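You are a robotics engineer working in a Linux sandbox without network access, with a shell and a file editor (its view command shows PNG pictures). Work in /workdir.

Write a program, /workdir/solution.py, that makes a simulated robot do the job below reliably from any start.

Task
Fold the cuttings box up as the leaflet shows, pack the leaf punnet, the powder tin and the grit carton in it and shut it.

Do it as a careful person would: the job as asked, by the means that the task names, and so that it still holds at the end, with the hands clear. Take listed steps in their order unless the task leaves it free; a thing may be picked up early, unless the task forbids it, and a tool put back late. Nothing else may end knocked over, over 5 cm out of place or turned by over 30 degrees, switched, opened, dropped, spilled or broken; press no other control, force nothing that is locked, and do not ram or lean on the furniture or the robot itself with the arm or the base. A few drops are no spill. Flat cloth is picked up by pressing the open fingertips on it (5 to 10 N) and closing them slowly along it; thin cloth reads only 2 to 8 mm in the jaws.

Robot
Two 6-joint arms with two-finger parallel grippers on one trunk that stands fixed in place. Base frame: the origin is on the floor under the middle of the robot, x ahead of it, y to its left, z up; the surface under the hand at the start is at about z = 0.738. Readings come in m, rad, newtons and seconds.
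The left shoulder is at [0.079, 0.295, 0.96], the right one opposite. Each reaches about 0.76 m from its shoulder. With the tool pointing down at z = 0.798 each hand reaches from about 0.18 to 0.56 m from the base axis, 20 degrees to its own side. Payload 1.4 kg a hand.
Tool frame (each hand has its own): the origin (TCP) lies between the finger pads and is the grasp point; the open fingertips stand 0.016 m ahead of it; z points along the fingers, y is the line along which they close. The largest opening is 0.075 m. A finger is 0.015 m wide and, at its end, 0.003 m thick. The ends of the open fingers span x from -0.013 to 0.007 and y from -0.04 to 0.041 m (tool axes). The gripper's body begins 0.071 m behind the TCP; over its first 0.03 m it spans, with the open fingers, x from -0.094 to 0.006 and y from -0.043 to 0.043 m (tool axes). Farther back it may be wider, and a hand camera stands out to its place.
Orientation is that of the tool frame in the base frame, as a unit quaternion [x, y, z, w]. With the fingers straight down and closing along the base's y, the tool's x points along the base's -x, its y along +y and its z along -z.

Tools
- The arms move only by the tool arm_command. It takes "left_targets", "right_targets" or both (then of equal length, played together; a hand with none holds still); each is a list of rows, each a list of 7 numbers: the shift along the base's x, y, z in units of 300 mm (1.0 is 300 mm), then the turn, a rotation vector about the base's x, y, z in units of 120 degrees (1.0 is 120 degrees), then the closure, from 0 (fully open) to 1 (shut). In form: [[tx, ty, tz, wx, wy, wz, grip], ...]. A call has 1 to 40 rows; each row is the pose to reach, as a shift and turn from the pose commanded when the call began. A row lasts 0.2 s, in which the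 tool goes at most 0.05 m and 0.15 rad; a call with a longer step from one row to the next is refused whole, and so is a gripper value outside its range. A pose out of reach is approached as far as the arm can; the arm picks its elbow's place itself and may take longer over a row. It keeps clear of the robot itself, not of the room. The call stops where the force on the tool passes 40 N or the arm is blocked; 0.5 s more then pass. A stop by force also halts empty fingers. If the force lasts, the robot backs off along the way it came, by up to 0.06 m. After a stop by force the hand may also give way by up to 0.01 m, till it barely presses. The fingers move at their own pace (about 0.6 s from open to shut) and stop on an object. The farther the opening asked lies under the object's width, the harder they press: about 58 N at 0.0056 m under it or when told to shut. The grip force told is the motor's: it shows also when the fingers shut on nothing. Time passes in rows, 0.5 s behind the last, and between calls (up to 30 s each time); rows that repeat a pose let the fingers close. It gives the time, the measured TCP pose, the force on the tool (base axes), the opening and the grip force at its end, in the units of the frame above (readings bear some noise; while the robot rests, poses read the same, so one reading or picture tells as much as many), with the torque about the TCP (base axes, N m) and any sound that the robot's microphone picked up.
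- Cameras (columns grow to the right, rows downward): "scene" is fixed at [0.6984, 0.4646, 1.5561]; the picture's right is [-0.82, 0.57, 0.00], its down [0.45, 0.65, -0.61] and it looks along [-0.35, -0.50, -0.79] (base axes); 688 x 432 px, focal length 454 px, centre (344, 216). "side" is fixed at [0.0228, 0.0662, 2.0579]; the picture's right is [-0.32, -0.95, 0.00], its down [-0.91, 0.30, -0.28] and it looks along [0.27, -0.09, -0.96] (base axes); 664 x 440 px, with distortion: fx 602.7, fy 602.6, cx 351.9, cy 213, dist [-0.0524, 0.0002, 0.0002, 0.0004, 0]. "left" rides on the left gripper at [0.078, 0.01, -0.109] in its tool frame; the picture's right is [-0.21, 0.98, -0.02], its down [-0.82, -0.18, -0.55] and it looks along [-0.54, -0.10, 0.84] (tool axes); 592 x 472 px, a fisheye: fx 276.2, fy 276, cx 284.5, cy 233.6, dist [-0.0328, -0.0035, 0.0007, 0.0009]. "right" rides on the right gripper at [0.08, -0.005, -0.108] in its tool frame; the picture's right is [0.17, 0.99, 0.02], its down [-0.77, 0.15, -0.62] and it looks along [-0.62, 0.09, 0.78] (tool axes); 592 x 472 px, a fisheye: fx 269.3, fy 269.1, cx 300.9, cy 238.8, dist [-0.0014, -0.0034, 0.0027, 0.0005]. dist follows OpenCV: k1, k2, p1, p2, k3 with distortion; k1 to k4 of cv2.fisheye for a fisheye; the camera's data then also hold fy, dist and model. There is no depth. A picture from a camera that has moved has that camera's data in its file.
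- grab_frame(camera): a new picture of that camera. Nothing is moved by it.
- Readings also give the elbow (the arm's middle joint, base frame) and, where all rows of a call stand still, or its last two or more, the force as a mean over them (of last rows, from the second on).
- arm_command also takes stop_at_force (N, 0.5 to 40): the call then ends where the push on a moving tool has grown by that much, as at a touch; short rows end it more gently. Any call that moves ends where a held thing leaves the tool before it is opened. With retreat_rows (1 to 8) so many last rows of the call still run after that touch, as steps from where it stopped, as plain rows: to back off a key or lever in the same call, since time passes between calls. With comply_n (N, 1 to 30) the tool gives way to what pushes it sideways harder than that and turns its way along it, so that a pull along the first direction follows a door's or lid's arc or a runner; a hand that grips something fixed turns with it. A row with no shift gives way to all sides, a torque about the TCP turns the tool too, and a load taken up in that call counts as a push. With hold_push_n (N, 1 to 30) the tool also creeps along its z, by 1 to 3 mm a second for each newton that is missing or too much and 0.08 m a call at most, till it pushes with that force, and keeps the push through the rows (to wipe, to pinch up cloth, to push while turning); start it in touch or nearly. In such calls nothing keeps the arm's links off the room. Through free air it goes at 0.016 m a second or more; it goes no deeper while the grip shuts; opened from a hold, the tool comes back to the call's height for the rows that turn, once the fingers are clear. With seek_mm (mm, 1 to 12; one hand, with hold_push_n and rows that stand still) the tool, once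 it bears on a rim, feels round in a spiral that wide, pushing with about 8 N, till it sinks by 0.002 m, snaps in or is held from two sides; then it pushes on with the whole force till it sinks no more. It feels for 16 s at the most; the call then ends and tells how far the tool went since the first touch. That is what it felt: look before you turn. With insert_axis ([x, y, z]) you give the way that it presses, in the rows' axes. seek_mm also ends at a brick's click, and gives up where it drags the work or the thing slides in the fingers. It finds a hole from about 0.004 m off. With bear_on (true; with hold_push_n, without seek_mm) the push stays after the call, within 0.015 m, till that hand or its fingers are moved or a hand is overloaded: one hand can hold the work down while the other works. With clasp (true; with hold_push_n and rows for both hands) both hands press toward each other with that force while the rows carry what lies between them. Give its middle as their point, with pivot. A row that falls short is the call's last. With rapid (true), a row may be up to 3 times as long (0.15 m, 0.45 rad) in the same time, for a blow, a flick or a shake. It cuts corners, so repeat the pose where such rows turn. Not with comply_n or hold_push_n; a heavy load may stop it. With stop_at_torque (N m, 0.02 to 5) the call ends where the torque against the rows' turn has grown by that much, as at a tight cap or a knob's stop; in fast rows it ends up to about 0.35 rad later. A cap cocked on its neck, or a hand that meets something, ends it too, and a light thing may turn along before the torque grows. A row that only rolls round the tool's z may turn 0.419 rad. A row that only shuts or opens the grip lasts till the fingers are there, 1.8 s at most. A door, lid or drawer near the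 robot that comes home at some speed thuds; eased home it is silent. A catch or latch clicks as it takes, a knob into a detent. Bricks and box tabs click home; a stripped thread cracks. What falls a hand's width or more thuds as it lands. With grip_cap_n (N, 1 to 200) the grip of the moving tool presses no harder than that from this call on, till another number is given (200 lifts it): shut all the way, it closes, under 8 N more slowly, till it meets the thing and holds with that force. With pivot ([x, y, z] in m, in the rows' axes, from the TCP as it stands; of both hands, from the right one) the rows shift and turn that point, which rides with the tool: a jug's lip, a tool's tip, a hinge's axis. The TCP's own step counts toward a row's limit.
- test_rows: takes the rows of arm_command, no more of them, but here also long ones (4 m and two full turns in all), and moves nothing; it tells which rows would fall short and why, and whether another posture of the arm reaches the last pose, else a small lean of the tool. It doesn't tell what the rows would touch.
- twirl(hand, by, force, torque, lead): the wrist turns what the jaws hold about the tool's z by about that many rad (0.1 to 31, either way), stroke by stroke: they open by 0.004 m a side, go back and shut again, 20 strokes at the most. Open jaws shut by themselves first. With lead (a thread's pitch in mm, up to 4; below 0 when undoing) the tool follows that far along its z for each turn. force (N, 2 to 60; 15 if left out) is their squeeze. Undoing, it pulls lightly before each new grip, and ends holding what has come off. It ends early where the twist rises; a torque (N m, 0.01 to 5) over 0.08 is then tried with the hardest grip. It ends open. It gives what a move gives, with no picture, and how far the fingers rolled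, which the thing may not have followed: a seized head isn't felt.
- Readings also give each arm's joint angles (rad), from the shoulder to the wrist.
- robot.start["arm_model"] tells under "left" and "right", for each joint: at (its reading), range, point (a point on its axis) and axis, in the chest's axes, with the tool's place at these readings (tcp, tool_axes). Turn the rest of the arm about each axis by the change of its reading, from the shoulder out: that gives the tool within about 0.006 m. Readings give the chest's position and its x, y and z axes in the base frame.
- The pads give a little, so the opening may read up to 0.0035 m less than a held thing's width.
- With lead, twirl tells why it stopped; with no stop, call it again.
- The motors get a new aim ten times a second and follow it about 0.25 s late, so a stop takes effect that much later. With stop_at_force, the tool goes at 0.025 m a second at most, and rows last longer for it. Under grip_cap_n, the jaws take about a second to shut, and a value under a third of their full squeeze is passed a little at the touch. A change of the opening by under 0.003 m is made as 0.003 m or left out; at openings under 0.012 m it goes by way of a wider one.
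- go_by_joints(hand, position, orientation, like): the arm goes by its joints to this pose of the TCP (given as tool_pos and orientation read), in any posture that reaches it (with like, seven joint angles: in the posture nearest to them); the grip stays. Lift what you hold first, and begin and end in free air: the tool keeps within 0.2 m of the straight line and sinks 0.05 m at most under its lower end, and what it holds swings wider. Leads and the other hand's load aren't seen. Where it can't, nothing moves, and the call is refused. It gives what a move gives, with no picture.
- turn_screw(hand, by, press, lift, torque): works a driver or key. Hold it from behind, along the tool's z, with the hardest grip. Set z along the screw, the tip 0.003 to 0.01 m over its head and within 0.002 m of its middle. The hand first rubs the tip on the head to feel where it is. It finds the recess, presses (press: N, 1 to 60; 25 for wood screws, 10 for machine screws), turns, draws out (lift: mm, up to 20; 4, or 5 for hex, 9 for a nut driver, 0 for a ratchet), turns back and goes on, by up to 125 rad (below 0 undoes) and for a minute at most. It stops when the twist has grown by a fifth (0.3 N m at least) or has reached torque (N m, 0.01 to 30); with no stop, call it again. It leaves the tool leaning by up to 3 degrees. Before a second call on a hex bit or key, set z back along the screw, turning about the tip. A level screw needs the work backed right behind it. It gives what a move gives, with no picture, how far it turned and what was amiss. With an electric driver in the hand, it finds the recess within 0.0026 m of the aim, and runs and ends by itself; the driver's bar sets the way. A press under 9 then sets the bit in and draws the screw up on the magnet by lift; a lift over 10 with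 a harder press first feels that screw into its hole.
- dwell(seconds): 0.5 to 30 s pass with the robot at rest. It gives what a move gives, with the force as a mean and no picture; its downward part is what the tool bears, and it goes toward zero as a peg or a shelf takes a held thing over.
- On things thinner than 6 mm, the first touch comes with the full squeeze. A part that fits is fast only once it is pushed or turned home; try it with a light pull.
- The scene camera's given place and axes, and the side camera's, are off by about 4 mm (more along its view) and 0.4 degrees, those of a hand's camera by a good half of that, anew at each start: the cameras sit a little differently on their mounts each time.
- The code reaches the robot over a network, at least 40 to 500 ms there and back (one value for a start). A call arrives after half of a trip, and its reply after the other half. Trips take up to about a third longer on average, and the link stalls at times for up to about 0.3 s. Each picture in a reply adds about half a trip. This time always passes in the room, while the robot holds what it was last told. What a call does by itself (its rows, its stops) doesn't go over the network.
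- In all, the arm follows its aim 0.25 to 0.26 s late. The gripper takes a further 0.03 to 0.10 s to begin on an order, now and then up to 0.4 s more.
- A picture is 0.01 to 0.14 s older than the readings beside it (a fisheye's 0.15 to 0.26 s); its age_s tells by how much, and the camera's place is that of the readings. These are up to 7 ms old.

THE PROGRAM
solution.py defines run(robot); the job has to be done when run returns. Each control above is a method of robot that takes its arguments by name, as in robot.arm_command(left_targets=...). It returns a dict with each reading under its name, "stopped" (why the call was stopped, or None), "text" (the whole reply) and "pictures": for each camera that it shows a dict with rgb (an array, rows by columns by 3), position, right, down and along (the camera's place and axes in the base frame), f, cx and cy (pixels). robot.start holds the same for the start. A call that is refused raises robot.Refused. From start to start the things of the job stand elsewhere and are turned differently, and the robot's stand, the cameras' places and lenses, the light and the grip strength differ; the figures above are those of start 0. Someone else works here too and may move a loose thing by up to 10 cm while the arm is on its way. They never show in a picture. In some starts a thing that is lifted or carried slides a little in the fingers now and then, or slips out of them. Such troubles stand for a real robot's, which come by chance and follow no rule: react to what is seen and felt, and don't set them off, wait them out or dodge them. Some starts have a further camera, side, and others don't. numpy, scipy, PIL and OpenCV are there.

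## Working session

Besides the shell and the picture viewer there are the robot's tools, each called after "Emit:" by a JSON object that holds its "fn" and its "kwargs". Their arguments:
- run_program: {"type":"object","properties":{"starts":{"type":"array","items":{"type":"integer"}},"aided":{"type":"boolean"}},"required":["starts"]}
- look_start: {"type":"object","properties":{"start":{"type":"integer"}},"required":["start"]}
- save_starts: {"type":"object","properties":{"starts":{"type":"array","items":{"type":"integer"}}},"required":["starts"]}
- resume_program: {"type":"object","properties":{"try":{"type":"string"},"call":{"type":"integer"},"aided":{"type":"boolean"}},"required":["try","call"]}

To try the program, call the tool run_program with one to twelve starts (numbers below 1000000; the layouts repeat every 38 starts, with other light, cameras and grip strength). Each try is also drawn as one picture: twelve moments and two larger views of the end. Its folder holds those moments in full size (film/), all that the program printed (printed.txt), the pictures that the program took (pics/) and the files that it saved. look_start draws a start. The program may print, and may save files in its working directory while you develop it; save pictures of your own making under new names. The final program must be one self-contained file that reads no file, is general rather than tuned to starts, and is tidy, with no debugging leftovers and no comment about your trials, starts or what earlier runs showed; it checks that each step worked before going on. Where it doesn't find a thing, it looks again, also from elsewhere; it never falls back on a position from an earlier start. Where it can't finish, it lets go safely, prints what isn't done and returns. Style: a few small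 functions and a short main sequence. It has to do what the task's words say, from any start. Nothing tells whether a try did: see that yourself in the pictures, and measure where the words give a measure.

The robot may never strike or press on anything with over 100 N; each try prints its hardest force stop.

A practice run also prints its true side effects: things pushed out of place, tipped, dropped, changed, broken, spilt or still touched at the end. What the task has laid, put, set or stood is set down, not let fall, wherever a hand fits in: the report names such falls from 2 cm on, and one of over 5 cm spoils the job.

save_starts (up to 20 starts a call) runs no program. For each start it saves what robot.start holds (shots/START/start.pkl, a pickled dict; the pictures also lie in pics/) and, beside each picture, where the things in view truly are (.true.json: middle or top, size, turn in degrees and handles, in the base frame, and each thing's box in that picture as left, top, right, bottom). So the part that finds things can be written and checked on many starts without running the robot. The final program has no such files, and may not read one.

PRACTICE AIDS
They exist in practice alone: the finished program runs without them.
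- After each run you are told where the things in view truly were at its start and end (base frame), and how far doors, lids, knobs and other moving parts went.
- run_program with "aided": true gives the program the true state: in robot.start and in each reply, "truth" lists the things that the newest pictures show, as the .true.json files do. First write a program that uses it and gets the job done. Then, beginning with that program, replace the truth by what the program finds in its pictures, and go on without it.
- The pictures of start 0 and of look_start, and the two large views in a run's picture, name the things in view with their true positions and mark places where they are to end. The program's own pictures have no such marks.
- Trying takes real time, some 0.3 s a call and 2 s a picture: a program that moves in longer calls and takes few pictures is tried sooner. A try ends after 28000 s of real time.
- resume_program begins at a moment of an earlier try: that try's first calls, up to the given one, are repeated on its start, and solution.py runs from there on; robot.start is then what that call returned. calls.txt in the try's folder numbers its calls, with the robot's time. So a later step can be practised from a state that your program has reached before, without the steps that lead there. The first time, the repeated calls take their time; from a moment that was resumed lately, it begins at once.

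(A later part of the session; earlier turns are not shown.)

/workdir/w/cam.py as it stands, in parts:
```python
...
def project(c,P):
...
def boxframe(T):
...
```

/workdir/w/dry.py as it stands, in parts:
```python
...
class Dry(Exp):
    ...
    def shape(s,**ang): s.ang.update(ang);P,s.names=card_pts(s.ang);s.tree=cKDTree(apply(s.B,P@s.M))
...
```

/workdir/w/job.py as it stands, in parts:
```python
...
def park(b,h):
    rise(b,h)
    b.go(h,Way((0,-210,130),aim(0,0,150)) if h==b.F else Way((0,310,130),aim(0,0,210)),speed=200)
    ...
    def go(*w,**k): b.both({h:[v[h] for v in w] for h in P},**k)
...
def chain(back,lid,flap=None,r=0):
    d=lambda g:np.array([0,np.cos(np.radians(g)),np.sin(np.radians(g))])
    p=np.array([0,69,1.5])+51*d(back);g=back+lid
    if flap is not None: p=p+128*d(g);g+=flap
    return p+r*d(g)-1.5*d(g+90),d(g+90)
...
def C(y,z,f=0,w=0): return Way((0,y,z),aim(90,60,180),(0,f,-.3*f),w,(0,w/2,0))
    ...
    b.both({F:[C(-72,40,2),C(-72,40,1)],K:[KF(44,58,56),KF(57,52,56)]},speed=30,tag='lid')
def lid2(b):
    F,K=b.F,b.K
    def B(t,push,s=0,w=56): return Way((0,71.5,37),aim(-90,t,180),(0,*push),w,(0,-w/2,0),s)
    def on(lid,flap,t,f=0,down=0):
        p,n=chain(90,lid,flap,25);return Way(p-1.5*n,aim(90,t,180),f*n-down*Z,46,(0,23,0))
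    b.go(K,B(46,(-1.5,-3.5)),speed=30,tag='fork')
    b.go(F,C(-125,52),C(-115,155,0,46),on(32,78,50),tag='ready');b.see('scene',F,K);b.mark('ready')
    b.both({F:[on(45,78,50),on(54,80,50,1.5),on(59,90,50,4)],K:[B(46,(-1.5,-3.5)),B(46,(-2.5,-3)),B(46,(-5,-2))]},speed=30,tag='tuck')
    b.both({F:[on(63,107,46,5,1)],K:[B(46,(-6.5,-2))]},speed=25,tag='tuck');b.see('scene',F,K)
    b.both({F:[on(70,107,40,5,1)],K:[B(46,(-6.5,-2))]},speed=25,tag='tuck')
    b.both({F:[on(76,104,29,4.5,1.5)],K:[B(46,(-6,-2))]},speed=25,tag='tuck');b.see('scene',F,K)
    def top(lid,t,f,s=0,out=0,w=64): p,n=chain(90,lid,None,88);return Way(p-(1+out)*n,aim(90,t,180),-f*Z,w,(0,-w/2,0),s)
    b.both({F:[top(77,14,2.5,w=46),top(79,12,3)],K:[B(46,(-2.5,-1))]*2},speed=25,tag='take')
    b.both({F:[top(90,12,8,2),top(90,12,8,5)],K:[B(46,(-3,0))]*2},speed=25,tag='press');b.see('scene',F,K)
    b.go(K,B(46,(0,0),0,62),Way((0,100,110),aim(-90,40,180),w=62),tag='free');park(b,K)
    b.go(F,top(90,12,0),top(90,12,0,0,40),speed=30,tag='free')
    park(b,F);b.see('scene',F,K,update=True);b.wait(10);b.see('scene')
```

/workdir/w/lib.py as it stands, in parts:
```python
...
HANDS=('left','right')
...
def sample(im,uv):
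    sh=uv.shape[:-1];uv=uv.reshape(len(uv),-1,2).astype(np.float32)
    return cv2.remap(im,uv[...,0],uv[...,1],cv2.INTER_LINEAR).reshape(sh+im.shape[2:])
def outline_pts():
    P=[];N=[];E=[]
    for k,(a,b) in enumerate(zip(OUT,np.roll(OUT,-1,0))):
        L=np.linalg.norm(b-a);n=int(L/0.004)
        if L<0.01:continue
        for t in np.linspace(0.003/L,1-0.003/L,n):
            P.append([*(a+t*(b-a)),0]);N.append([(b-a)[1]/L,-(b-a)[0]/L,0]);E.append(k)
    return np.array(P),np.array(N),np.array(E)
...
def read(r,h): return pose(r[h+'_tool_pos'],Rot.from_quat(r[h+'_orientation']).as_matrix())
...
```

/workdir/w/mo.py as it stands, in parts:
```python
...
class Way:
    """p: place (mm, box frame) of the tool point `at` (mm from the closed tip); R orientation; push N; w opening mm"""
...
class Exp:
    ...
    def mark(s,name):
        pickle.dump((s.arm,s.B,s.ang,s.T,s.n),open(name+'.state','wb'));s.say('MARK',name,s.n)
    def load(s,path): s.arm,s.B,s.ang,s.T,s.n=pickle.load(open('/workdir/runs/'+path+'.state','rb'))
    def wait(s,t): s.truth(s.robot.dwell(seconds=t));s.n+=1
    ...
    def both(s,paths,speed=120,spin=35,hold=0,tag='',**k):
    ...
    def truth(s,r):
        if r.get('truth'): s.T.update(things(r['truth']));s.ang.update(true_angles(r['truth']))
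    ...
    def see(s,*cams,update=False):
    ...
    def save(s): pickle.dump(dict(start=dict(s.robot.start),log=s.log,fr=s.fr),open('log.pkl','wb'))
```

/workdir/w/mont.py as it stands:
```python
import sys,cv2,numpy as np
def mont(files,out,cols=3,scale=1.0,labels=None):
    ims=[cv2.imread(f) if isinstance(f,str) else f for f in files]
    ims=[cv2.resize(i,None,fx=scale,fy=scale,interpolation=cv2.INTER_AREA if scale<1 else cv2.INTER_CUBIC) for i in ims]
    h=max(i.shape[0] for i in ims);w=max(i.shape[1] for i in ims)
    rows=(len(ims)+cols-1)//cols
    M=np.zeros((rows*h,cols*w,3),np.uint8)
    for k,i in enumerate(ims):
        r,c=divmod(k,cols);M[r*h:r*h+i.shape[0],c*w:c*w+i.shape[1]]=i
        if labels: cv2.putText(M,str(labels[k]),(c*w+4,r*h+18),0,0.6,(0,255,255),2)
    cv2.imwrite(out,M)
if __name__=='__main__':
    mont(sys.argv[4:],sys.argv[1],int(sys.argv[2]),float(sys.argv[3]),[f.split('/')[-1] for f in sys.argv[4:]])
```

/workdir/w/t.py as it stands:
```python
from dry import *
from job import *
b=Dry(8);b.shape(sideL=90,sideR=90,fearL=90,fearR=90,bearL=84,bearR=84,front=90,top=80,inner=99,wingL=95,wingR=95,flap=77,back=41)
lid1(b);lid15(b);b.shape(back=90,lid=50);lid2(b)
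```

Emit:
{"fn": "resume_program", "kwargs": {"try": "051_start8", "call": 231, "aided": true}}

```text
start 8: the program ran to its end; ended at 694 s after 47 calls; force stops 0; side effects: flat box lid is still touched; flat box flap is still touched; picture: runs/054_start8/film.png
truly, at the start (base frame, m): cuttings box middle [0.362, 0.004, 0.738], turned 9.0 degrees; leaf punnet middle [0.302, 0.389, 0.747], turned -18.0 degrees; cuttings box inside top [0.362, 0.005, 0.739], turned 9.0 degrees; powder tin middle [0.399, -0.397, 0.747], turned -16.0 degrees; grit carton middle [0.509, 0.319, 0.746], turned 33.0 degrees; cuttings box left front ear middle [0.271, -0.107, 0.738], turned to -0.0 degrees (shut 90.0, open 0.0); cuttings box left side middle [0.256, -0.013, 0.738], turned to -0.0 degrees (shut 90.0, open 0.0); cuttings box front wall middle [0.377, -0.09, 0.738], turned to -0.0 degrees (shut 90.0, open 0.0); cuttings box lid middle [0.333, 0.186, 0.738], turned to 0.0 degrees (shut 90.0, open 0.0); cuttings box wall top middle [0.381, -0.118, 0.738], turned to -0.0 degrees (shut 90.0, open 0.0); cuttings box left lid wing middle [0.238, 0.174, 0.738], turned to 0.0 degrees (shut 90.0, open 0.0); cuttings box back wall middle [0.347, 0.097, 0.738], turned to -0.0 degrees (shut 90.0, open 0.0); cuttings box left back ear middle [0.241, 0.08, 0.738], turned to 0.0 degrees (shut 90.0, open 0.0); cuttings box inner wall middle [0.386, -0.146, 0.738], turned to -0.0 degrees (shut 90.0, open 0.0); cuttings box lid flap middle [0.32, 0.27, 0.738], turned to 0.0 degrees (shut 90.0, open 0.0); cuttings box right lid wing middle [0.427, 0.204, 0.738], turned to 0.0 degrees (shut 90.0, open 0.0)
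truly, at the end (base frame, m): cuttings box middle [0.368, -0.233, 0.738], turned 31.0 degrees; leaf punnet middle [0.391, -0.219, 0.75], turned -63.0 degrees; cuttings box inside top [0.367, -0.232, 0.739], turned 31.0 degrees; powder tin middle [0.344, -0.278, 0.75], turned 72.0 degrees; grit carton middle [0.319, -0.222, 0.749], turned 28.0 degrees; cuttings box lid flap middle [0.386, -0.264, 0.891], turned to 29.8 degrees (shut 90.0, open 0.0); cuttings box lid middle [0.354, -0.21, 0.837], turned to 41.7 degrees (shut 90.0, open 0.0); cuttings box left lid wing middle [0.296, -0.264, 0.827], turned to 90.0 degrees (shut 90.0, open 0.0); cuttings box wall top middle [0.401, -0.29, 0.79], turned to 80.4 degrees (shut 90.0, open 0.0); cuttings box right lid wing middle [0.427, -0.186, 0.827], turned to 95.5 degrees (shut 90.0, open 0.0); cuttings box inner wall middle [0.399, -0.287, 0.765], turned to 98.7 degrees (shut 90.0, open 0.0); cuttings box front wall middle [0.403, -0.293, 0.764], turned to 89.5 degrees (shut 90.0, open 0.0); cuttings box left front ear middle [0.356, -0.317, 0.764], turned to 89.6 degrees (shut 90.0, open 0.0); cuttings box left side middle [0.297, -0.275, 0.764], turned to 89.3 degrees (shut 90.0, open 0.0); cuttings box right side middle [0.438, -0.192, 0.764], turned to 89.3 degrees (shut 90.0, open 0.0); cuttings box back wall middle [0.332, -0.174, 0.764], turned to 89.9 degrees (shut 90.0, open 0.0)
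truly, parts that move: cuttings box left front ear turns from 90 (shut) to 0 (open) degrees: -0 at the start, -0 to 90 on the way, 89.6 at the end; cuttings box left side turns from 90 (shut) to 0 (open) degrees: -0 at the start, -0 to 90 on the way, 89.3 at the end; cuttings box front wall turns from 90 (shut) to 0 (open) degrees: -0 at the start, -0 to 90.5 on the way, 89.5 at the end; cuttings box lid turns from 90 (shut) to 0 (open) degrees: 0 at the start, -1 to 61.7 on the way, 41.7 at the end; cuttings box wall top turns from 90 (shut) to 0 (open) degrees: -0 at the start, -0 to 80.8 on the way, 80.4 at the end; cuttings box left lid wing turns from 90 (shut) to 0 (open) degrees: 0 at the start, 0 to 95.4 on the way, 90 at the end; cuttings box back wall turns from 90 (shut) to 0 (open) degrees: -0 at the start, -0 to 90.5 on the way, 89.9 at the end; cuttings box left back ear turns from 90 (shut) to 0 (open) degrees: 0 at the start, 0 to 90.1 on the way, 88.8 at the end
```

```bash
cd /workdir && ./lg
```

```text
== runs/054_start8/log.txt
233 clamp r want [-38 -66 32] off [ 2 0 -6] F [-2 1 5] w 9.0 
235 pinch l want [ 75 199 28] off [ 2 2 -3] F [1 1 0] w 2.7 wingL=91
236 raise l want [ 75 161 97] off [ 4 7 -3] F [-1 1 -4] w 2.8 lid=5 front=90
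237 raise l want [ 75 103 130] off [ 4 8 -1] F [ 1 3 -2] w 2.7 lid=4 bearR=87 bearL=87
240 box [-2. 1. 5.] 2.0 3 back=53
241 ease l want [ 75 157 141] off [ 0 -1 3] F [-3 -2 0] w 19.7 lid=-1 front=90 back=19 bearR=84 bearL=84
243 round r want [ 0 -85 40] off [ 2 1 -1] F [2 0 2] w 0.3 
MARK round 243
244 under r want [ 0 -72 40] off [ 1 -2 -4] F [-1 -2 -1] w 0.1 lid=4 back=38 bearR=85 bearL=85
244 under l want [ 0 144 60] off [2 0 2] F [-2 2 -2] w 55.9 
245 raise r want [ 0 -72 40] off [ 2 -1 -2] F [ 1 -1 0] w 0.1 back=74 bearR=88 bearL=88
245 raise l want [ 0 90 81] off [ 2 -1 -1] F [ 0 1 -1] w 55.9 
246 raise r want [ 0 -72 40] off [ 2 0 -2] F [-2 -2 -1] w 0.1 lid=19 back=90 bearR=90 bearL=90
246 raise l want [ 0 52 91] off [-2 1 -2] F [0 4 0] w 55.9 
247 lid r want [ 0 -72 40] off [ 2 -1 -2] F [ 1 -1 0] w 0.1 lid=51
247 lid l want [ 0 35 78] off [-1 0 -2] F [1 2 2] w 55.9 
248 fork l want [ 0 72 37] off [-1 2 -2] F [4 3 2] w 55.9 lid=55
249 ready r want [ 0 -23 155] off [-2 1 2] F [-4 -1 -1] w 45.9 
252 box [ 1. -3. 1.] 1.0 0 
MARK ready 252
253 tuck r want [ 0 -56 99] off [2 3 1] F [-1 -2 4] w 45.9 lid=62 flap=96 back=88
253 tuck l want [ 0 72 37] off [-1 -7 1] F [6 4 1] w 55.9 
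254 tuck r want [ 0 -52 87] off [ 1 12 2] F [2 0 2] w 45.9 lid=46 flap=79 back=89
254 tuck l want [ 0 72 37] off [ -2 -16 9] F [0 1 0] w 55.9 
257 box [ 1. -17. 1.] 1.0 0 
258 tuck r want [ 0 -56 71] off [ 1 18 9] F [1 0 2] w 46.1 lid=48 back=88
258 tuck l want [ 0 72 37] off [ -2 -16 9] F [-1 1 0] w 55.9 
259 tuck r want [ 0 -58 58] off [-1 28 21] F [ 6 -1 3] w 46.2 lid=45 flap=82 back=86
259 tuck l want [ 0 72 37] off [ -1 -16 13] F [-1 1 0] w 55.9 
262 box [ 2. -19. 1.] 1.0 0 
263 take r want [ 0 -17 72] off [-4 24 24] F [-1 2 10] w 64.4 flap=86 back=87
263 take l want [ 0 72 37] off [-4 -9 9] F [ 0 -1 1] w 55.9 
264 press r want [ 0 -19 55] off [-4 31 35] F [ 2 0 18] w 65.0 lid=58 back=78 bearR=89 bearL=89
264 press l want [ 0 72 37] off [ -3 -10 10] F [0 0 0] w 55.9 
267 box [ 3. -19. 1.] 2.0 0 
268 free l want [ 0 100 110] off [-2 1 4] F [-1 -2 -3] w 61.7 
 call 271 ['stopped in row 5 (right hand): the held thing left the tool; the commanded pose is now the measured one']
271 free r want [ 0 -19 95] off [-5 35 8] F [0 0 1] w 62.9 lid=46 flap=79 back=83
276 box [ -14. -190. 1.] 31.0 0 
278 box [0. 0. 1.] 31.0 0 
```

```bash
cd /workdir
python - <<'E'
s=open('w/job.py').read()
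i=s.index("def lid2(b):")
s=s[:i]+'''def lid2(b):
    F,K=b.F,b.K
    def B(H,V=3,w=56): return Way((0,71.5,37),aim(-90,46,180),(0,-H,-V),w,(0,-w/2,0))
    def cup(lid,a,H=0,V=0,t=10,s=0,out=0,w=46):
        p,n=chain(90,lid,None,128-a);return Way(p-(1+out)*n,aim(90,t,180),(0,H,-V),w,(0,-w/2,0),s)
    b.go(K,B(1.5,3.5),speed=30,tag='fork')
    b.go(F,C(-125,52),C(-115,155,0,46),cup(36,20),tag='ready');b.see('scene',F,K);b.mark('ready')
    b.both({F:[cup(48,22),cup(57,26,.5,1)],K:[B(1.5),B(1.5)]},speed=30,tag='cup')
    b.both({F:[cup(60,36,3.5,2.5)],K:[B(4)]},speed=20,tag='tuck')
    b.both({F:[cup(62,48,5,2.5),cup(62,48,5,2.5,s=.6)],K:[B(5),B(5)]},speed=20,tag='tuck');b.see('scene',F,K)
    b.both({F:[cup(70,48,5,2.5)],K:[B(5,2)]},speed=20,tag='in')
    b.both({F:[cup(77,47,4.5,2.5,6)],K:[B(5,1)]},speed=20,tag='in');b.see('scene',F,K)
    b.both({F:[cup(82,42,1,4,-6)],K:[B(3,1)]},speed=20,tag='take')
    b.both({F:[cup(90,36,0,8,-12),cup(90,36,0,8,-12,5)],K:[B(3,0)]*2},speed=20,tag='press');b.see('scene',F,K)
    b.go(K,B(0,0,62),Way((0,100,110),aim(-90,40,180),w=62),tag='free');park(b,K)
    b.go(F,cup(90,36,t=-12,w=52),cup(90,36,t=-12,out=40,w=52),speed=30,tag='free')
    park(b,F);b.see('scene',F,K,update=True);b.wait(10);b.see('scene')
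'''
open('w/job.py','w').write(s)
E
cat > solution.py <<'E'
import sys;sys.path.insert(0,'/workdir/w')
from job import *
def run(robot):
    b=Exp(robot);F,K=b.F,b.K;b.load('054_start8/st/247')
    lid2(b)
    b.save()
E
cd w && python t.py | tail -22
```

```text
fork   K arms  237  j5   49  xmin 0.282 card   1 lid[  6 -32  -5]
ready  F arms   50  j5   28  xmin 0.282 card   4 flap[ -7 -23   0]
cup    F arms   53  j4   31  xmin 0.372 card   1 lid[-20  23 -15]
cup    K arms   53  j5   48  xmin 0.282 card   1 lid[  6 -32  -5]
tuck   F arms   44  j4   40  xmin 0.372 card   1 lid[-12  23 -20]
tuck   K arms   44  j5   47  xmin 0.282 card   1 lid[  6 -32  -5]
tuck   F arms   32  j4   40  xmin 0.372 card   1 lid[-20  29 -15]
tuck   K arms   32  j5   47  xmin 0.282 card   1 lid[  6 -32  -5]
in     F arms   34  j4   45  xmin 0.372 card   1 lid[  6  23 -40]
in     K arms   34  j5   46  xmin 0.282 card   1 lid[  6 -32  -5]
in     F arms   37  j4   43  xmin 0.372 card   1 lid[  6  23 -50]
in     K arms   37  j5   45  xmin 0.282 card   1 lid[  6 -32  -5]
take   F arms   37  j4   32  xmin 0.372 card   0 lid[  6  36 -40]
take   K arms   37  j5   46  xmin 0.282 card   1 lid[  6 -32  -5]
press  F arms   35  j4   29  xmin 0.372 card   1 lid[  6  40 -55]
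press  K arms   35  j5   46  xmin 0.282 card   1 lid[  6 -32  -5]
free   K arms   29  j5   47  xmin 0.282 card   2 lid[  6 -35  -5]
       K arms   48  j5   51  xmin 0.372 card  64 lid[  6 -31   0]
       K arms   53  j4   30  xmin 0.352 card  71 lid[ -7 -33   0]
free   F arms  162  j4   20  xmin 0.372 card   0 lid[  6  35 -25]
       F arms  163  j4   20  xmin 0.372 card   0 lid[  6  35 -25]
       F arms  177  j4   21  xmin 0.355 card   0 flap[  6  34 -20]
```

Emit:
{"fn": "resume_program", "kwargs": {"try": "054_start8", "call": 247, "aided": true}}

```text
start 8: the program ran to its end; ended at 694 s after 32 calls; force stops 0; side effects: none; picture: runs/055_start8/film.png
truly, at the start (base frame, m): cuttings box middle [0.362, 0.004, 0.738], turned 9.0 degrees; leaf punnet middle [0.302, 0.389, 0.747], turned -18.0 degrees; cuttings box inside top [0.362, 0.005, 0.739], turned 9.0 degrees; powder tin middle [0.399, -0.397, 0.747], turned -16.0 degrees; grit carton middle [0.509, 0.319, 0.746], turned 33.0 degrees; cuttings box left front ear middle [0.271, -0.107, 0.738], turned to -0.0 degrees (shut 90.0, open 0.0); cuttings box left side middle [0.256, -0.013, 0.738], turned to -0.0 degrees (shut 90.0, open 0.0); cuttings box front wall middle [0.377, -0.09, 0.738], turned to -0.0 degrees (shut 90.0, open 0.0); cuttings box lid middle [0.333, 0.186, 0.738], turned to 0.0 degrees (shut 90.0, open 0.0); cuttings box wall top middle [0.381, -0.118, 0.738], turned to -0.0 degrees (shut 90.0, open 0.0); cuttings box left lid wing middle [0.238, 0.174, 0.738], turned to 0.0 degrees (shut 90.0, open 0.0); cuttings box back wall middle [0.347, 0.097, 0.738], turned to -0.0 degrees (shut 90.0, open 0.0); cuttings box left back ear middle [0.241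, 0.08, 0.738], turned to 0.0 degrees (shut 90.0, open 0.0); cuttings box inner wall middle [0.386, -0.146, 0.738], turned to -0.0 degrees (shut 90.0, open 0.0); cuttings box lid flap middle [0.32, 0.27, 0.738], turned to 0.0 degrees (shut 90.0, open 0.0); cuttings box right lid wing middle [0.427, 0.204, 0.738], turned to 0.0 degrees (shut 90.0, open 0.0)
truly, at the end (base frame, m): cuttings box middle [0.38, -0.108, 0.738], turned -2.0 degrees; leaf punnet middle [0.41, -0.111, 0.75], turned -91.0 degrees; cuttings box inside top [0.38, -0.106, 0.739], turned -2.0 degrees; powder tin middle [0.34, -0.137, 0.75], turned 40.0 degrees; grit carton middle [0.346, -0.08, 0.749], turned -2.0 degrees; cuttings box wall top middle [0.378, -0.174, 0.79], turned to 80.4 degrees (shut 90.0, open 0.0); cuttings box front wall middle [0.378, -0.177, 0.764], turned to 89.5 degrees (shut 90.0, open 0.0); cuttings box inner wall middle [0.378, -0.17, 0.765], turned to 98.7 degrees (shut 90.0, open 0.0); cuttings box left front ear middle [0.325, -0.172, 0.764], turned to 89.6 degrees (shut 90.0, open 0.0); cuttings box right side middle [0.461, -0.11, 0.764], turned to 89.3 degrees (shut 90.0, open 0.0); cuttings box left side middle [0.298, -0.106, 0.764], turned to 89.3 degrees (shut 90.0, open 0.0); cuttings box right back ear middle [0.435, -0.042, 0.764], turned to 86.0 degrees (shut 90.0, open 0.0); cuttings box left back ear middle [0.328, -0.039, 0.764], turned to 86.0 degrees (shut 90.0, open 0.0); cuttings box lid middle [0.383, 0.013, 0.836], turned to 31.0 degrees (shut 90.0, open 0.0); cuttings box lid flap middle [0.383, 0.009, 0.907], turned to 78.3 degrees (shut 90.0, open 0.0); cuttings box right lid wing middle [0.457, -0.007, 0.844], turned to 96.3 degrees (shut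 90.0, open 0.0)
truly, parts that move: cuttings box left front ear turns from 90 (shut) to 0 (open) degrees: -0 at the start, -0 to 90 on the way, 89.6 at the end; cuttings box left side turns from 90 (shut) to 0 (open) degrees: -0 at the start, -0 to 90 on the way, 89.3 at the end; cuttings box front wall turns from 90 (shut) to 0 (open) degrees: -0 at the start, -0 to 90.5 on the way, 89.5 at the end; cuttings box lid turns from 90 (shut) to 0 (open) degrees: 0 at the start, -1 to 61.2 on the way, 31 at the end; cuttings box wall top turns from 90 (shut) to 0 (open) degrees: -0 at the start, -0 to 80.8 on the way, 80.4 at the end; cuttings box left lid wing turns from 90 (shut) to 0 (open) degrees: 0 at the start, 0 to 95.4 on the way, 90 at the end; cuttings box back wall turns from 90 (shut) to 0 (open) degrees: -0 at the start, -0 to 90.5 on the way, 90.3 at the end; cuttings box left back ear turns from 90 (shut) to 0 (open) degrees: 0 at the start, 0 to 90.1 on the way, 86 at the end
```

```bash
cd /workdir && ./lg
```

```text
== runs/055_start8/log.txt
248 fork l want [ 0 72 37] off [-1 2 -3] F [4 3 3] w 55.9 lid=55 front=90 top=80 flap=78 wingL=90 inner=99 wingR=96 back=90 fearL=90 sideL=89 fearR=90 sideR=89 bearR=90 bearL=90
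249 ready r want [ 0 8 141] off [-1 2 -1] F [ 6 -5 -1] w 45.9 
252 box [ 1. -3. 1.] 1.0 0 
MARK ready 252
253 cup r want [ 0 -15 110] off [ 0 -1 -2] F [ 2 -1 2] w 45.9 lid=56 flap=84
253 cup l want [ 0 72 37] off [-1 1 -1] F [-2 1 0] w 55.9 
254 tuck r want [ 0 -9 101] off [ 0 6 -3] F [ 3 -3 2] w 46.1 lid=60 flap=110 back=88
254 tuck l want [ 0 72 37] off [ 0 -5 0] F [1 2 0] w 55.9 
255 tuck r want [ 0 0 92] off [-2 12 0] F [ 2 -3 1] w 46.1 lid=58 flap=134
255 tuck l want [ 0 72 37] off [ 0 -6 1] F [-1 2 1] w 56.0 
258 box [ 2. -5. 1.] 1.0 0 
259 in r want [ 0 -5 82] off [-2 16 4] F [-3 0 3] w 46.3 lid=61
259 in l want [ 0 72 37] off [ 0 -6 1] F [2 3 0] w 56.0 
260 in r want [ 0 -9 73] off [-2 20 14] F [ 2 -3 5] w 46.3 lid=59
260 in l want [ 0 72 37] off [ 0 -6 2] F [ 0 2 -1] w 56.0 
263 box [ 2. -5. 1.] 1.0 0 
264 take r want [ 0 -16 67] off [-2 28 24] F [ 2 -3 12] w 46.8 lid=51 back=90
264 take l want [ 0 72 37] off [-1 -6 4] F [-2 1 0] w 55.9 
265 press r want [ 0 -23 55] off [-2 36 36] F [ 3 -3 20] w 47.5 lid=49
265 press l want [ 0 72 37] off [-1 -7 7] F [0 1 0] w 55.9 
268 box [ 2. -5. 1.] 1.0 0 
269 free l want [ 0 100 110] off [-1 1 3] F [ 1 -1 -1] w 61.9 
272 free r want [ 0 -23 95] off [-2 7 6] F [ 0 0 -1] w 52.5 lid=51 flap=106
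277 box [ 1. -65. 1.] -2.0 0 
279 box [ 0. -21. 1.] -2.0 0 
```

```bash
cd /workdir && python - <<'E'
s=open('w/job.py').read()
i=s.index("def lid2(b):")
s=s[:i]+'''def lid2(b):
    F,K=b.F,b.K
    def B(H,V=1,t=62,w=56): return Way((0,71.5,37),aim(-90,t,180),(0,-H,-V),w,(0,-w/2,0))
    def cup(lid,a,H=0,V=0,t=16,s=0,out=0,w=40):
        p,n=chain(90,lid,None,128-a);return Way(p-(1+out)*n,aim(90,t,180),(0,H,-V),w,(0,-w/2,0),s)
    b.go(K,B(1.5,3.5,46),speed=30,tag='fork')
    b.go(F,C(-125,52),C(-115,155,0,40),cup(36,16),tag='ready');b.see('scene',F,K);b.mark('ready')
    b.both({F:[cup(48,18),cup(57,22,1,1.5)],K:[B(1.5,3,46),B(2,2,48)]},speed=30,tag='cup')
    b.both({F:[cup(61,35,3,3.5)],K:[B(3.2)]},speed=20,tag='tuck')
    b.both({F:[cup(67,35,3,4.5)],K:[B(3.2)]},speed=20,tag='in')
    b.both({F:[cup(75,35,3,5,12)],K:[B(3.2)]},speed=20,tag='in');b.see('scene',F,K)
    b.both({F:[cup(81,34,1,5,-4)],K:[B(2.5)]},speed=20,tag='take')
    b.both({F:[cup(90,30,0,8,-12),cup(90,30,0,8,-12,5)],K:[B(3,0)]*2},speed=20,tag='press');b.see('scene',F,K)
    b.go(K,B(0,0,62,62),Way((0,120,110),aim(-90,50,180),w=62),tag='free');park(b,K)
    b.go(F,cup(90,30,t=-12,w=46),cup(90,30,t=-12,out=40,w=46),speed=30,tag='free')
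    park(b,F);b.see('scene',F,K,update=True);b.wait(10);b.see('scene')
'''
open('w/job.py','w').write(s)
E
```

```text
(no output)
```

Emit:
{"fn": "resume_program", "kwargs": {"try": "054_start8", "call": 247, "aided": true}}

```text
start 8: the program ran to its end; ended at 690 s after 28 calls; force stops 0; side effects: none; picture: runs/056_start8/film.png
truly, at the start (base frame, m): cuttings box middle [0.362, 0.004, 0.738], turned 9.0 degrees; leaf punnet middle [0.302, 0.389, 0.747], turned -18.0 degrees; cuttings box inside top [0.362, 0.005, 0.739], turned 9.0 degrees; powder tin middle [0.399, -0.397, 0.747], turned -16.0 degrees; grit carton middle [0.509, 0.319, 0.746], turned 33.0 degrees; cuttings box left front ear middle [0.271, -0.107, 0.738], turned to -0.0 degrees (shut 90.0, open 0.0); cuttings box left side middle [0.256, -0.013, 0.738], turned to -0.0 degrees (shut 90.0, open 0.0); cuttings box front wall middle [0.377, -0.09, 0.738], turned to -0.0 degrees (shut 90.0, open 0.0); cuttings box lid middle [0.333, 0.186, 0.738], turned to 0.0 degrees (shut 90.0, open 0.0); cuttings box wall top middle [0.381, -0.118, 0.738], turned to -0.0 degrees (shut 90.0, open 0.0); cuttings box left lid wing middle [0.238, 0.174, 0.738], turned to 0.0 degrees (shut 90.0, open 0.0); cuttings box back wall middle [0.347, 0.097, 0.738], turned to -0.0 degrees (shut 90.0, open 0.0); cuttings box left back ear middle [0.241, 0.08, 0.738], turned to 0.0 degrees (shut 90.0, open 0.0); cuttings box inner wall middle [0.386, -0.146, 0.738], turned to -0.0 degrees (shut 90.0, open 0.0); cuttings box lid flap middle [0.32, 0.27, 0.738], turned to 0.0 degrees (shut 90.0, open 0.0); cuttings box right lid wing middle [0.427, 0.204, 0.738], turned to 0.0 degrees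 (shut 90.0, open 0.0)
truly, at the end (base frame, m): cuttings box middle [0.378, -0.045, 0.738], turned 1.0 degrees; powder tin middle [0.341, -0.074, 0.75], turned 44.0 degrees; cuttings box wall top middle [0.38, -0.111, 0.79], turned to 80.4 degrees (shut 90.0, open 0.0); cuttings box front wall middle [0.38, -0.114, 0.764], turned to 89.5 degrees (shut 90.0, open 0.0); cuttings box inner wall middle [0.38, -0.107, 0.765], turned to 98.7 degrees (shut 90.0, open 0.0); cuttings box lid flap middle [0.379, -0.103, 0.767], turned to 86.9 degrees (shut 90.0, open 0.0); cuttings box lid middle [0.378, -0.038, 0.788], turned to 92.9 degrees (shut 90.0, open 0.0); cuttings box left lid wing middle [0.301, -0.042, 0.769], turned to 90.0 degrees (shut 90.0, open 0.0); cuttings box left side middle [0.297, -0.047, 0.764], turned to 89.6 degrees (shut 90.0, open 0.0); cuttings box right side middle [0.46, -0.044, 0.764], turned to 89.6 degrees (shut 90.0, open 0.0); cuttings box back wall middle [0.377, 0.025, 0.764], turned to 87.6 degrees (shut 90.0, open 0.0); cuttings box left back ear middle [0.324, 0.02, 0.764], turned to 89.4 degrees (shut 90.0, open 0.0); potted star-shaped haworthia middle [0.738, 0.468, 0.785], turned -119.0 degrees; box leaflet middle [0.743, 0.017, 0.869], turned -81.0 degrees
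truly, parts that move: cuttings box left front ear turns from 90 (shut) to 0 (open) degrees: -0 at the start, -0 to 89.6 on the way, 89.6 at the end; cuttings box left side turns from 90 (shut) to 0 (open) degrees: -0 at the start, -0 to 89.6 on the way, 89.6 at the end; cuttings box front wall turns from 90 (shut) to 0 (open) degrees: -0 at the start, -0 to 89.6 on the way, 89.5 at the end; cuttings box lid turns from 90 (shut) to 0 (open) degrees: 0 at the start, 0 to 92.9 on the way, 92.9 at the end; cuttings box wall top turns from 90 (shut) to 0 (open) degrees: -0 at the start, -0 to 80.4 on the way, 80.4 at the end; cuttings box left lid wing turns from 90 (shut) to 0 (open) degrees: 0 at the start, 0 to 90 on the way, 90 at the end; cuttings box back wall turns from 90 (shut) to 0 (open) degrees: -0 at the start, -0 to 90.5 on the way, 87.6 at the end; cuttings box left back ear turns from 90 (shut) to 0 (open) degrees: 0 at the start, 0 to 90.1 on the way, 89.4 at the end
```

```bash
cd /workdir && ./lg
```

```text
== runs/056_start8/log.txt
248 fork l want [ 0 72 37] off [-1 2 -3] F [4 3 3] w 55.9 lid=55 front=90 top=80 flap=78 wingL=90 inner=99 wingR=96 back=90 fearL=90 sideL=89 fearR=90 sideR=89 bearR=90 bearL=90
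249 ready r want [ 0 5 145] off [ 0 1 -1] F [ 5 -4 0] w 40.3 
252 box [ 1. -3. 1.] 1.0 0 
MARK ready 252
253 cup r want [ 0 -19 112] off [-1 0 -2] F [ 0 -1 1] w 40.3 lid=64 flap=80
253 cup l want [ 0 72 37] off [ 4 0 -5] F [0 0 0] w 55.9 
254 tuck r want [ 0 -11 100] off [ 0 -2 -7] F [-1 -2 1] w 40.5 lid=75 flap=94 back=86
254 tuck l want [ 0 72 37] off [ 3 -1 -3] F [0 1 1] w 55.9 
255 in r want [ 0 -16 91] off [ 1 -2 -10] F [-4 1 1] w 40.3 lid=78
255 in l want [ 0 72 37] off [ 3 -1 -3] F [0 1 1] w 55.9 
256 in r want [ 0 -20 79] off [ 2 3 -6] F [ 4 -4 2] w 40.3 lid=80
256 in l want [ 0 72 37] off [ 3 -2 -3] F [0 1 1] w 55.9 
259 box [ 0. -2. 1.] 1.0 0 
260 take r want [ 0 -23 70] off [ 2 1 -9] F [ 2 -3 0] w 40.3 lid=87 flap=92 back=88
260 take l want [ 0 72 37] off [ 3 -2 -3] F [1 0 1] w 55.9 
261 press r want [ 0 -29 55] off [ 1 2 -7] F [ 2 -1 5] w 40.2 lid=92 flap=88 back=90
261 press l want [ 0 72 37] off [ 3 -4 0] F [-1 0 0] w 55.9 
264 box [ 0. -2. 1.] 1.0 0 
265 free l want [ 0 120 110] off [-3 1 3] F [-6 1 -2] w 61.9 
268 free r want [ 0 -29 95] off [-2 0 3] F [ 4 -2 -1] w 46.3 back=88
273 box [ 0. -2. 1.] 1.0 0 
275 box [-0. 0. 1.] 1.0 0 
```

View /workdir/runs/056_start8/film.png

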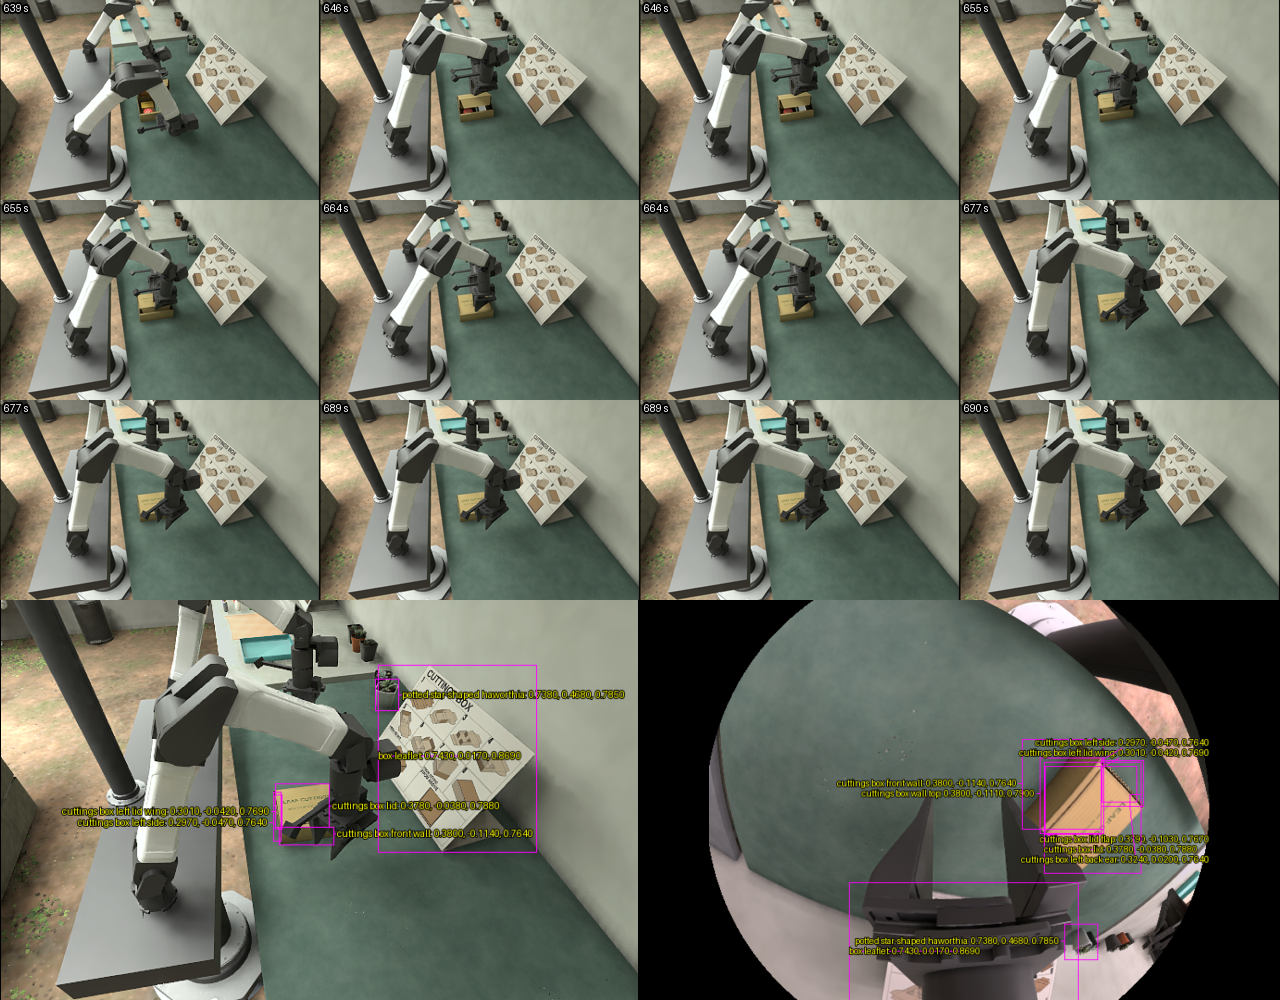

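```bash
cd /workdir
cp w/job.py w/job_056.py; cp w/mo.py w/mo_056.py
```

```text
(no output)
```

Emit:
{"fn": "save_starts", "kwargs": {"starts": [38,46,64]}}

```text
shots/38: start.pkl, pics/000_scene.true.json, pics/000_right.true.json, pics/000_left.true.json, pics/000_side.true.json
shots/46: start.pkl, pics/000_scene.true.json, pics/000_right.true.json, pics/000_left.true.json, pics/000_side.true.json
shots/64: start.pkl, pics/000_scene.true.json, pics/000_right.true.json, pics/000_left.true.json, pics/000_side.true.json
```

```bash
cd /workdir/w && cat > /tmp/s.py <<'E'
import sys;sys.path.insert(0,'/workdir/w')
from lib import *
from cam import *
np.set_printoptions(suppress=True,linewidth=200,precision=2)
for s in (0,38,8,46,26,64):
    d,T=load(s);print(s,[(n[:6],T[n]['centre'],T[n]['yaw'],T[n]['size']) for n in('cuttings box','leaf punnet','powder tin') if n in T],list(d['pictures']))
D={}
for s in range(38):
    d,T=load(s);c0,R=boxframe(T)
    for cam,c in d['pictures'].items():
        if cam in HANDS: continue
        im=np.log(cv2.GaussianBlur(c['rgb'].astype(np.float32),(0,0),1)+4);f=np.dstack([im[...,0]-im[...,1],im[...,1]-im[...,2],im[...,1]])
        def at(P):
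            uv=project(c,P);ok=(uv>2).all(1)&(uv[:,0]<im.shape[1]-2)&(uv[:,1]<im.shape[0]-2)
            return sample(f,uv[ok][:,None])[:,0] if ok.any() else None
        P0,N,E=outline_pts();o=at((P0+N*.04)@R.T+c0);g=np.median(o[o[:,0]<=np.percentile(o[:,0],40)],0)
        i=at(P0*.6@R.T+c0);k=np.median(i[i[:,:2].sum(1)>=np.percentile(i[:,:2].sum(1),60)],0)
        D.setdefault('table',[]).append(g);D.setdefault('card',[]).append(k);D.setdefault('card-table',[]).append(k-g)
        for n in('leaf punnet','powder tin','grit carton'):
            if n in T:
                v=at(np.array(T[n]['centre'])+[[x,y,.01] for x in(-.008,0,.008) for y in(-.008,0,.008)])
                if v is not None: D.setdefault(n,[]).append(np.median(v,0))
for n,v in D.items(): print(n,len(v),np.percentile(v,[2,15,50,85,98],axis=0).T.round(2).tolist())
E
python /tmp/s.py
```

```text
0 [('cuttin', [0.387, 0.072, 0.739], -174.0, [0.163, 0.138, 0.003]), ('leaf p', [0.358, -0.304, 0.748], 26.0, [0.07, 0.05, 0.02]), ('powder', [0.362, 0.353, 0.748], -54.0, [0.043, 0.043, 0.02])] ['scene', 'right', 'left', 'side']
38 [('cuttin', [0.387, 0.072, 0.739], -174.0, [0.163, 0.138, 0.003]), ('leaf p', [0.357, -0.304, 0.748], 26.0, [0.07, 0.05, 0.02]), ('powder', [0.362, 0.353, 0.748], -54.0, [0.043, 0.043, 0.02])] ['scene', 'right', 'left', 'side']
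8 [('cuttin', [0.362, 0.004, 0.738], 9.0, [0.163, 0.138, 0.003]), ('leaf p', [0.302, 0.389, 0.747], -18.0, [0.069, 0.049, 0.021]), ('powder', [0.399, -0.397, 0.747], -16.0, [0.048, 0.048, 0.022])] ['scene', 'right', 'left', 'side']
46 [('cuttin', [0.362, 0.004, 0.738], 9.0, [0.163, 0.138, 0.003]), ('leaf p', [0.302, 0.389, 0.747], -18.0, [0.069, 0.049, 0.021]), ('powder', [0.399, -0.397, 0.747], -16.0, [0.048, 0.048, 0.022])] ['scene', 'right', 'left', 'side']
26 [('cuttin', [0.518, -0.207, 0.739], 5.0, [0.163, 0.138, 0.003]), ('leaf p', [0.462, -0.489, 0.747], -137.0, [0.066, 0.047, 0.021]), ('powder', [0.611, 0.247, 0.748], -114.0, [0.046, 0.046, 0.022])] ['scene', 'right', 'left', 'side']
64 [('cuttin', [0.518, -0.207, 0.739], 5.0, [0.163, 0.138, 0.003]), ('leaf p', [0.462, -0.489, 0.747], -137.0, [0.066, 0.047, 0.021]), ('powder', [0.611, 0.247, 0.748], -114.0, [0.046, 0.046, 0.022])] ['scene', 'right', 'left', 'side']
table 76 [[-0.36, -0.28, -0.2, -0.13, -0.1], [0.05, 0.11, 0.18, 0.26, 0.34], [4.34, 4.5, 4.7, 4.83, 4.95]]
card 76 [[0.04, 0.13, 0.2, 0.25, 0.28], [0.14, 0.19, 0.27, 0.34, 0.39], [4.76, 4.86, 5.01, 5.14, 5.27]]
card-table 76 [[0.31, 0.34, 0.39, 0.45, 0.5], [-0.08, -0.02, 0.1, 0.16, 0.22], [0.15, 0.22, 0.34, 0.44, 0.56]]
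leaf punnet 76 [[-0.1, -0.05, 0.01, 0.06, 0.11], [-0.05, -0.01, 0.06, 0.12, 0.15], [4.03, 4.76, 4.94, 5.17, 5.49]]
powder tin 76 [[-0.03, 0.31, 0.58, 0.71, 0.95], [-0.12, -0.02, 0.08, 0.27, 0.41], [3.67, 4.41, 4.7, 4.93, 5.52]]
grit carton 76 [[-0.02, 0.05, 0.16, 0.23, 0.31], [-0.01, 0.23, 0.88, 1.22, 1.48], [3.7, 4.91, 5.17, 5.37, 5.5]]
```

```bash
cd /workdir && python w/mont.py /tmp/m.png 6 0.5 $(for s in 1 2 3 5 7 9 11 13 15 17 19 21 24 26 28 30 33 36; do echo shots/$s/pics/000_$( [ $((s%2)) = 0 ] && echo right || echo left).png; done); cat > /tmp/s.py <<'E'
import sys;sys.path.insert(0,'/workdir/w')
from lib import *
from cam import *
for s in range(38):
    d,T=load(s);c,R=boxframe(T);y=np.degrees(np.arctan2(R[1,0],R[0,0]))
    print(s,'%3d %4d %4d'%(c[0]*1e3,c[1]*1e3,y),' | '.join('%3d %4d r%3d'%(T[n]['centre'][0]*1e3,T[n]['centre'][1]*1e3,1e3*np.hypot(T[n]['centre'][0]-.06,abs(T[n]['centre'][1])-.3)) for n in('leaf punnet','powder tin','grit carton')),'L',[int(v*1e3) for v in T['box leaflet']['centre'][:2]]+[int(T['box leaflet']['yaw'])] if 'box leaflet' in T else '')
E
python /tmp/s.py
```

```text
0 387   72 -173 358 -304 r298 | 362  353 r306 | 577  160 r535 L 
1 394   23 -130 388 -397 r342 | 367  263 r309 | 551  258 r492 L 
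2 414  -91  -57 474  241 r418 | 380  263 r322 | 421 -516 r420 L 
3 425   27  156 406  365 r352 | 548 -212 r495 | 521  317 r461 L 
4 369   90  177 374  349 r317 | 333 -247 r278 | 557  344 r498 L 
5 537 -178  -14 364  309 r304 | 331   52 r367 | 335 -541 r365 L 
6 446   64 -160 477 -359 r421 | 249  113 r265 | 369  353 r313 L 
7 383  150  169 347 -322 r287 | 571  216 r517 | 463  423 r421 L 
8 362    4    9 302  389 r257 | 399 -397 r352 | 509  319 r449 L 
9 539  112  147 339  463 r323 | 331  269 r272 | 481 -313 r421 L 
10 455 -203    9 256 -413 r226 | 298  167 r272 | 360  279 r300 L 
11 497 -120  163 357   35 r398 | 464  127 r439 | 603  185 r555 L 
12 449  -17  148 531 -375 r476 | 619  249 r561 | 414  256 r356 L 
13 338  -30  -21 398  367 r344 | 429 -346 r371 | 302  319 r242 L 
14 362 -158   14 399 -479 r383 | 406  285 r346 | 322  224 r272 L 
15 361   87 -138 497  335 r438 | 243  312 r183 | 257 -317 r197 L 
16 516   21    2 304  102 r314 | 340  348 r284 | 554 -247 r496 L 
17 337  -99 -164 288 -455 r275 | 504   53 r508 | 343  187 r304 L 
18 481   57   -4 347  430 r315 | 271  351 r217 | 366 -223 r315 L 
19 524 -127   13 335  209 r289 | 440 -354 r383 | 527  324 r467 L 
20 437  -11  -20 422 -291 r362 | 390  407 r346 | 601  291 r541 L 
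21 402  113    7 273  -68 r314 | 227  279 r168 | 290 -220 r243 L 
22 454  -93 -175 393  226 r341 | 298  106 r307 | 305 -398 r263 L 
23 337   42 -179 285  298 r225 | 382  264 r324 | 371 -407 r328 L 
24 343  126 -159 354 -332 r295 | 538  185 r491 | 333  380 r284 L 
25 385   37 -148 570  343 r511 | 525 -330 r465 | 387  297 r327 L 
26 518 -207    4 462 -489 r444 | 611  247 r553 | 502  270 r443 L 
27 321   -8 -162 338 -347 r281 | 397  240 r342 | 302  209 r258 L 
28 471  107  167 379  304 r319 | 552  447 r513 | 455 -226 r401 L 
29 404   90  118 314  231 r263 | 439  278 r379 | 398 -414 r356 L 
30 472  -25  105 271 -468 r269 | 406  310 r346 | 316  231 r265 L 
31 483   41    7 474  398 r425 | 534 -423 r489 | 329  396 r285 L 
32 285   34  148 252 -388 r211 | 539  268 r480 | 495   92 r482 L 
33 477 -219  -31 479  185 r434 | 319 -499 r326 | 372  317 r312 L 
34 487   15  172 446 -424 r405 | 548  298 r488 | 482  395 r432 L 
35 521 -132   30 520 -411 r473 | 295   63 r333 | 360  260 r302 L 
36 450  -24   43 434  347 r376 | 311 -272 r252 | 362  253 r305 L 
37 396   -5  141 262  270 r204 | 412 -409 r368 | 451  334 r392 L 
```

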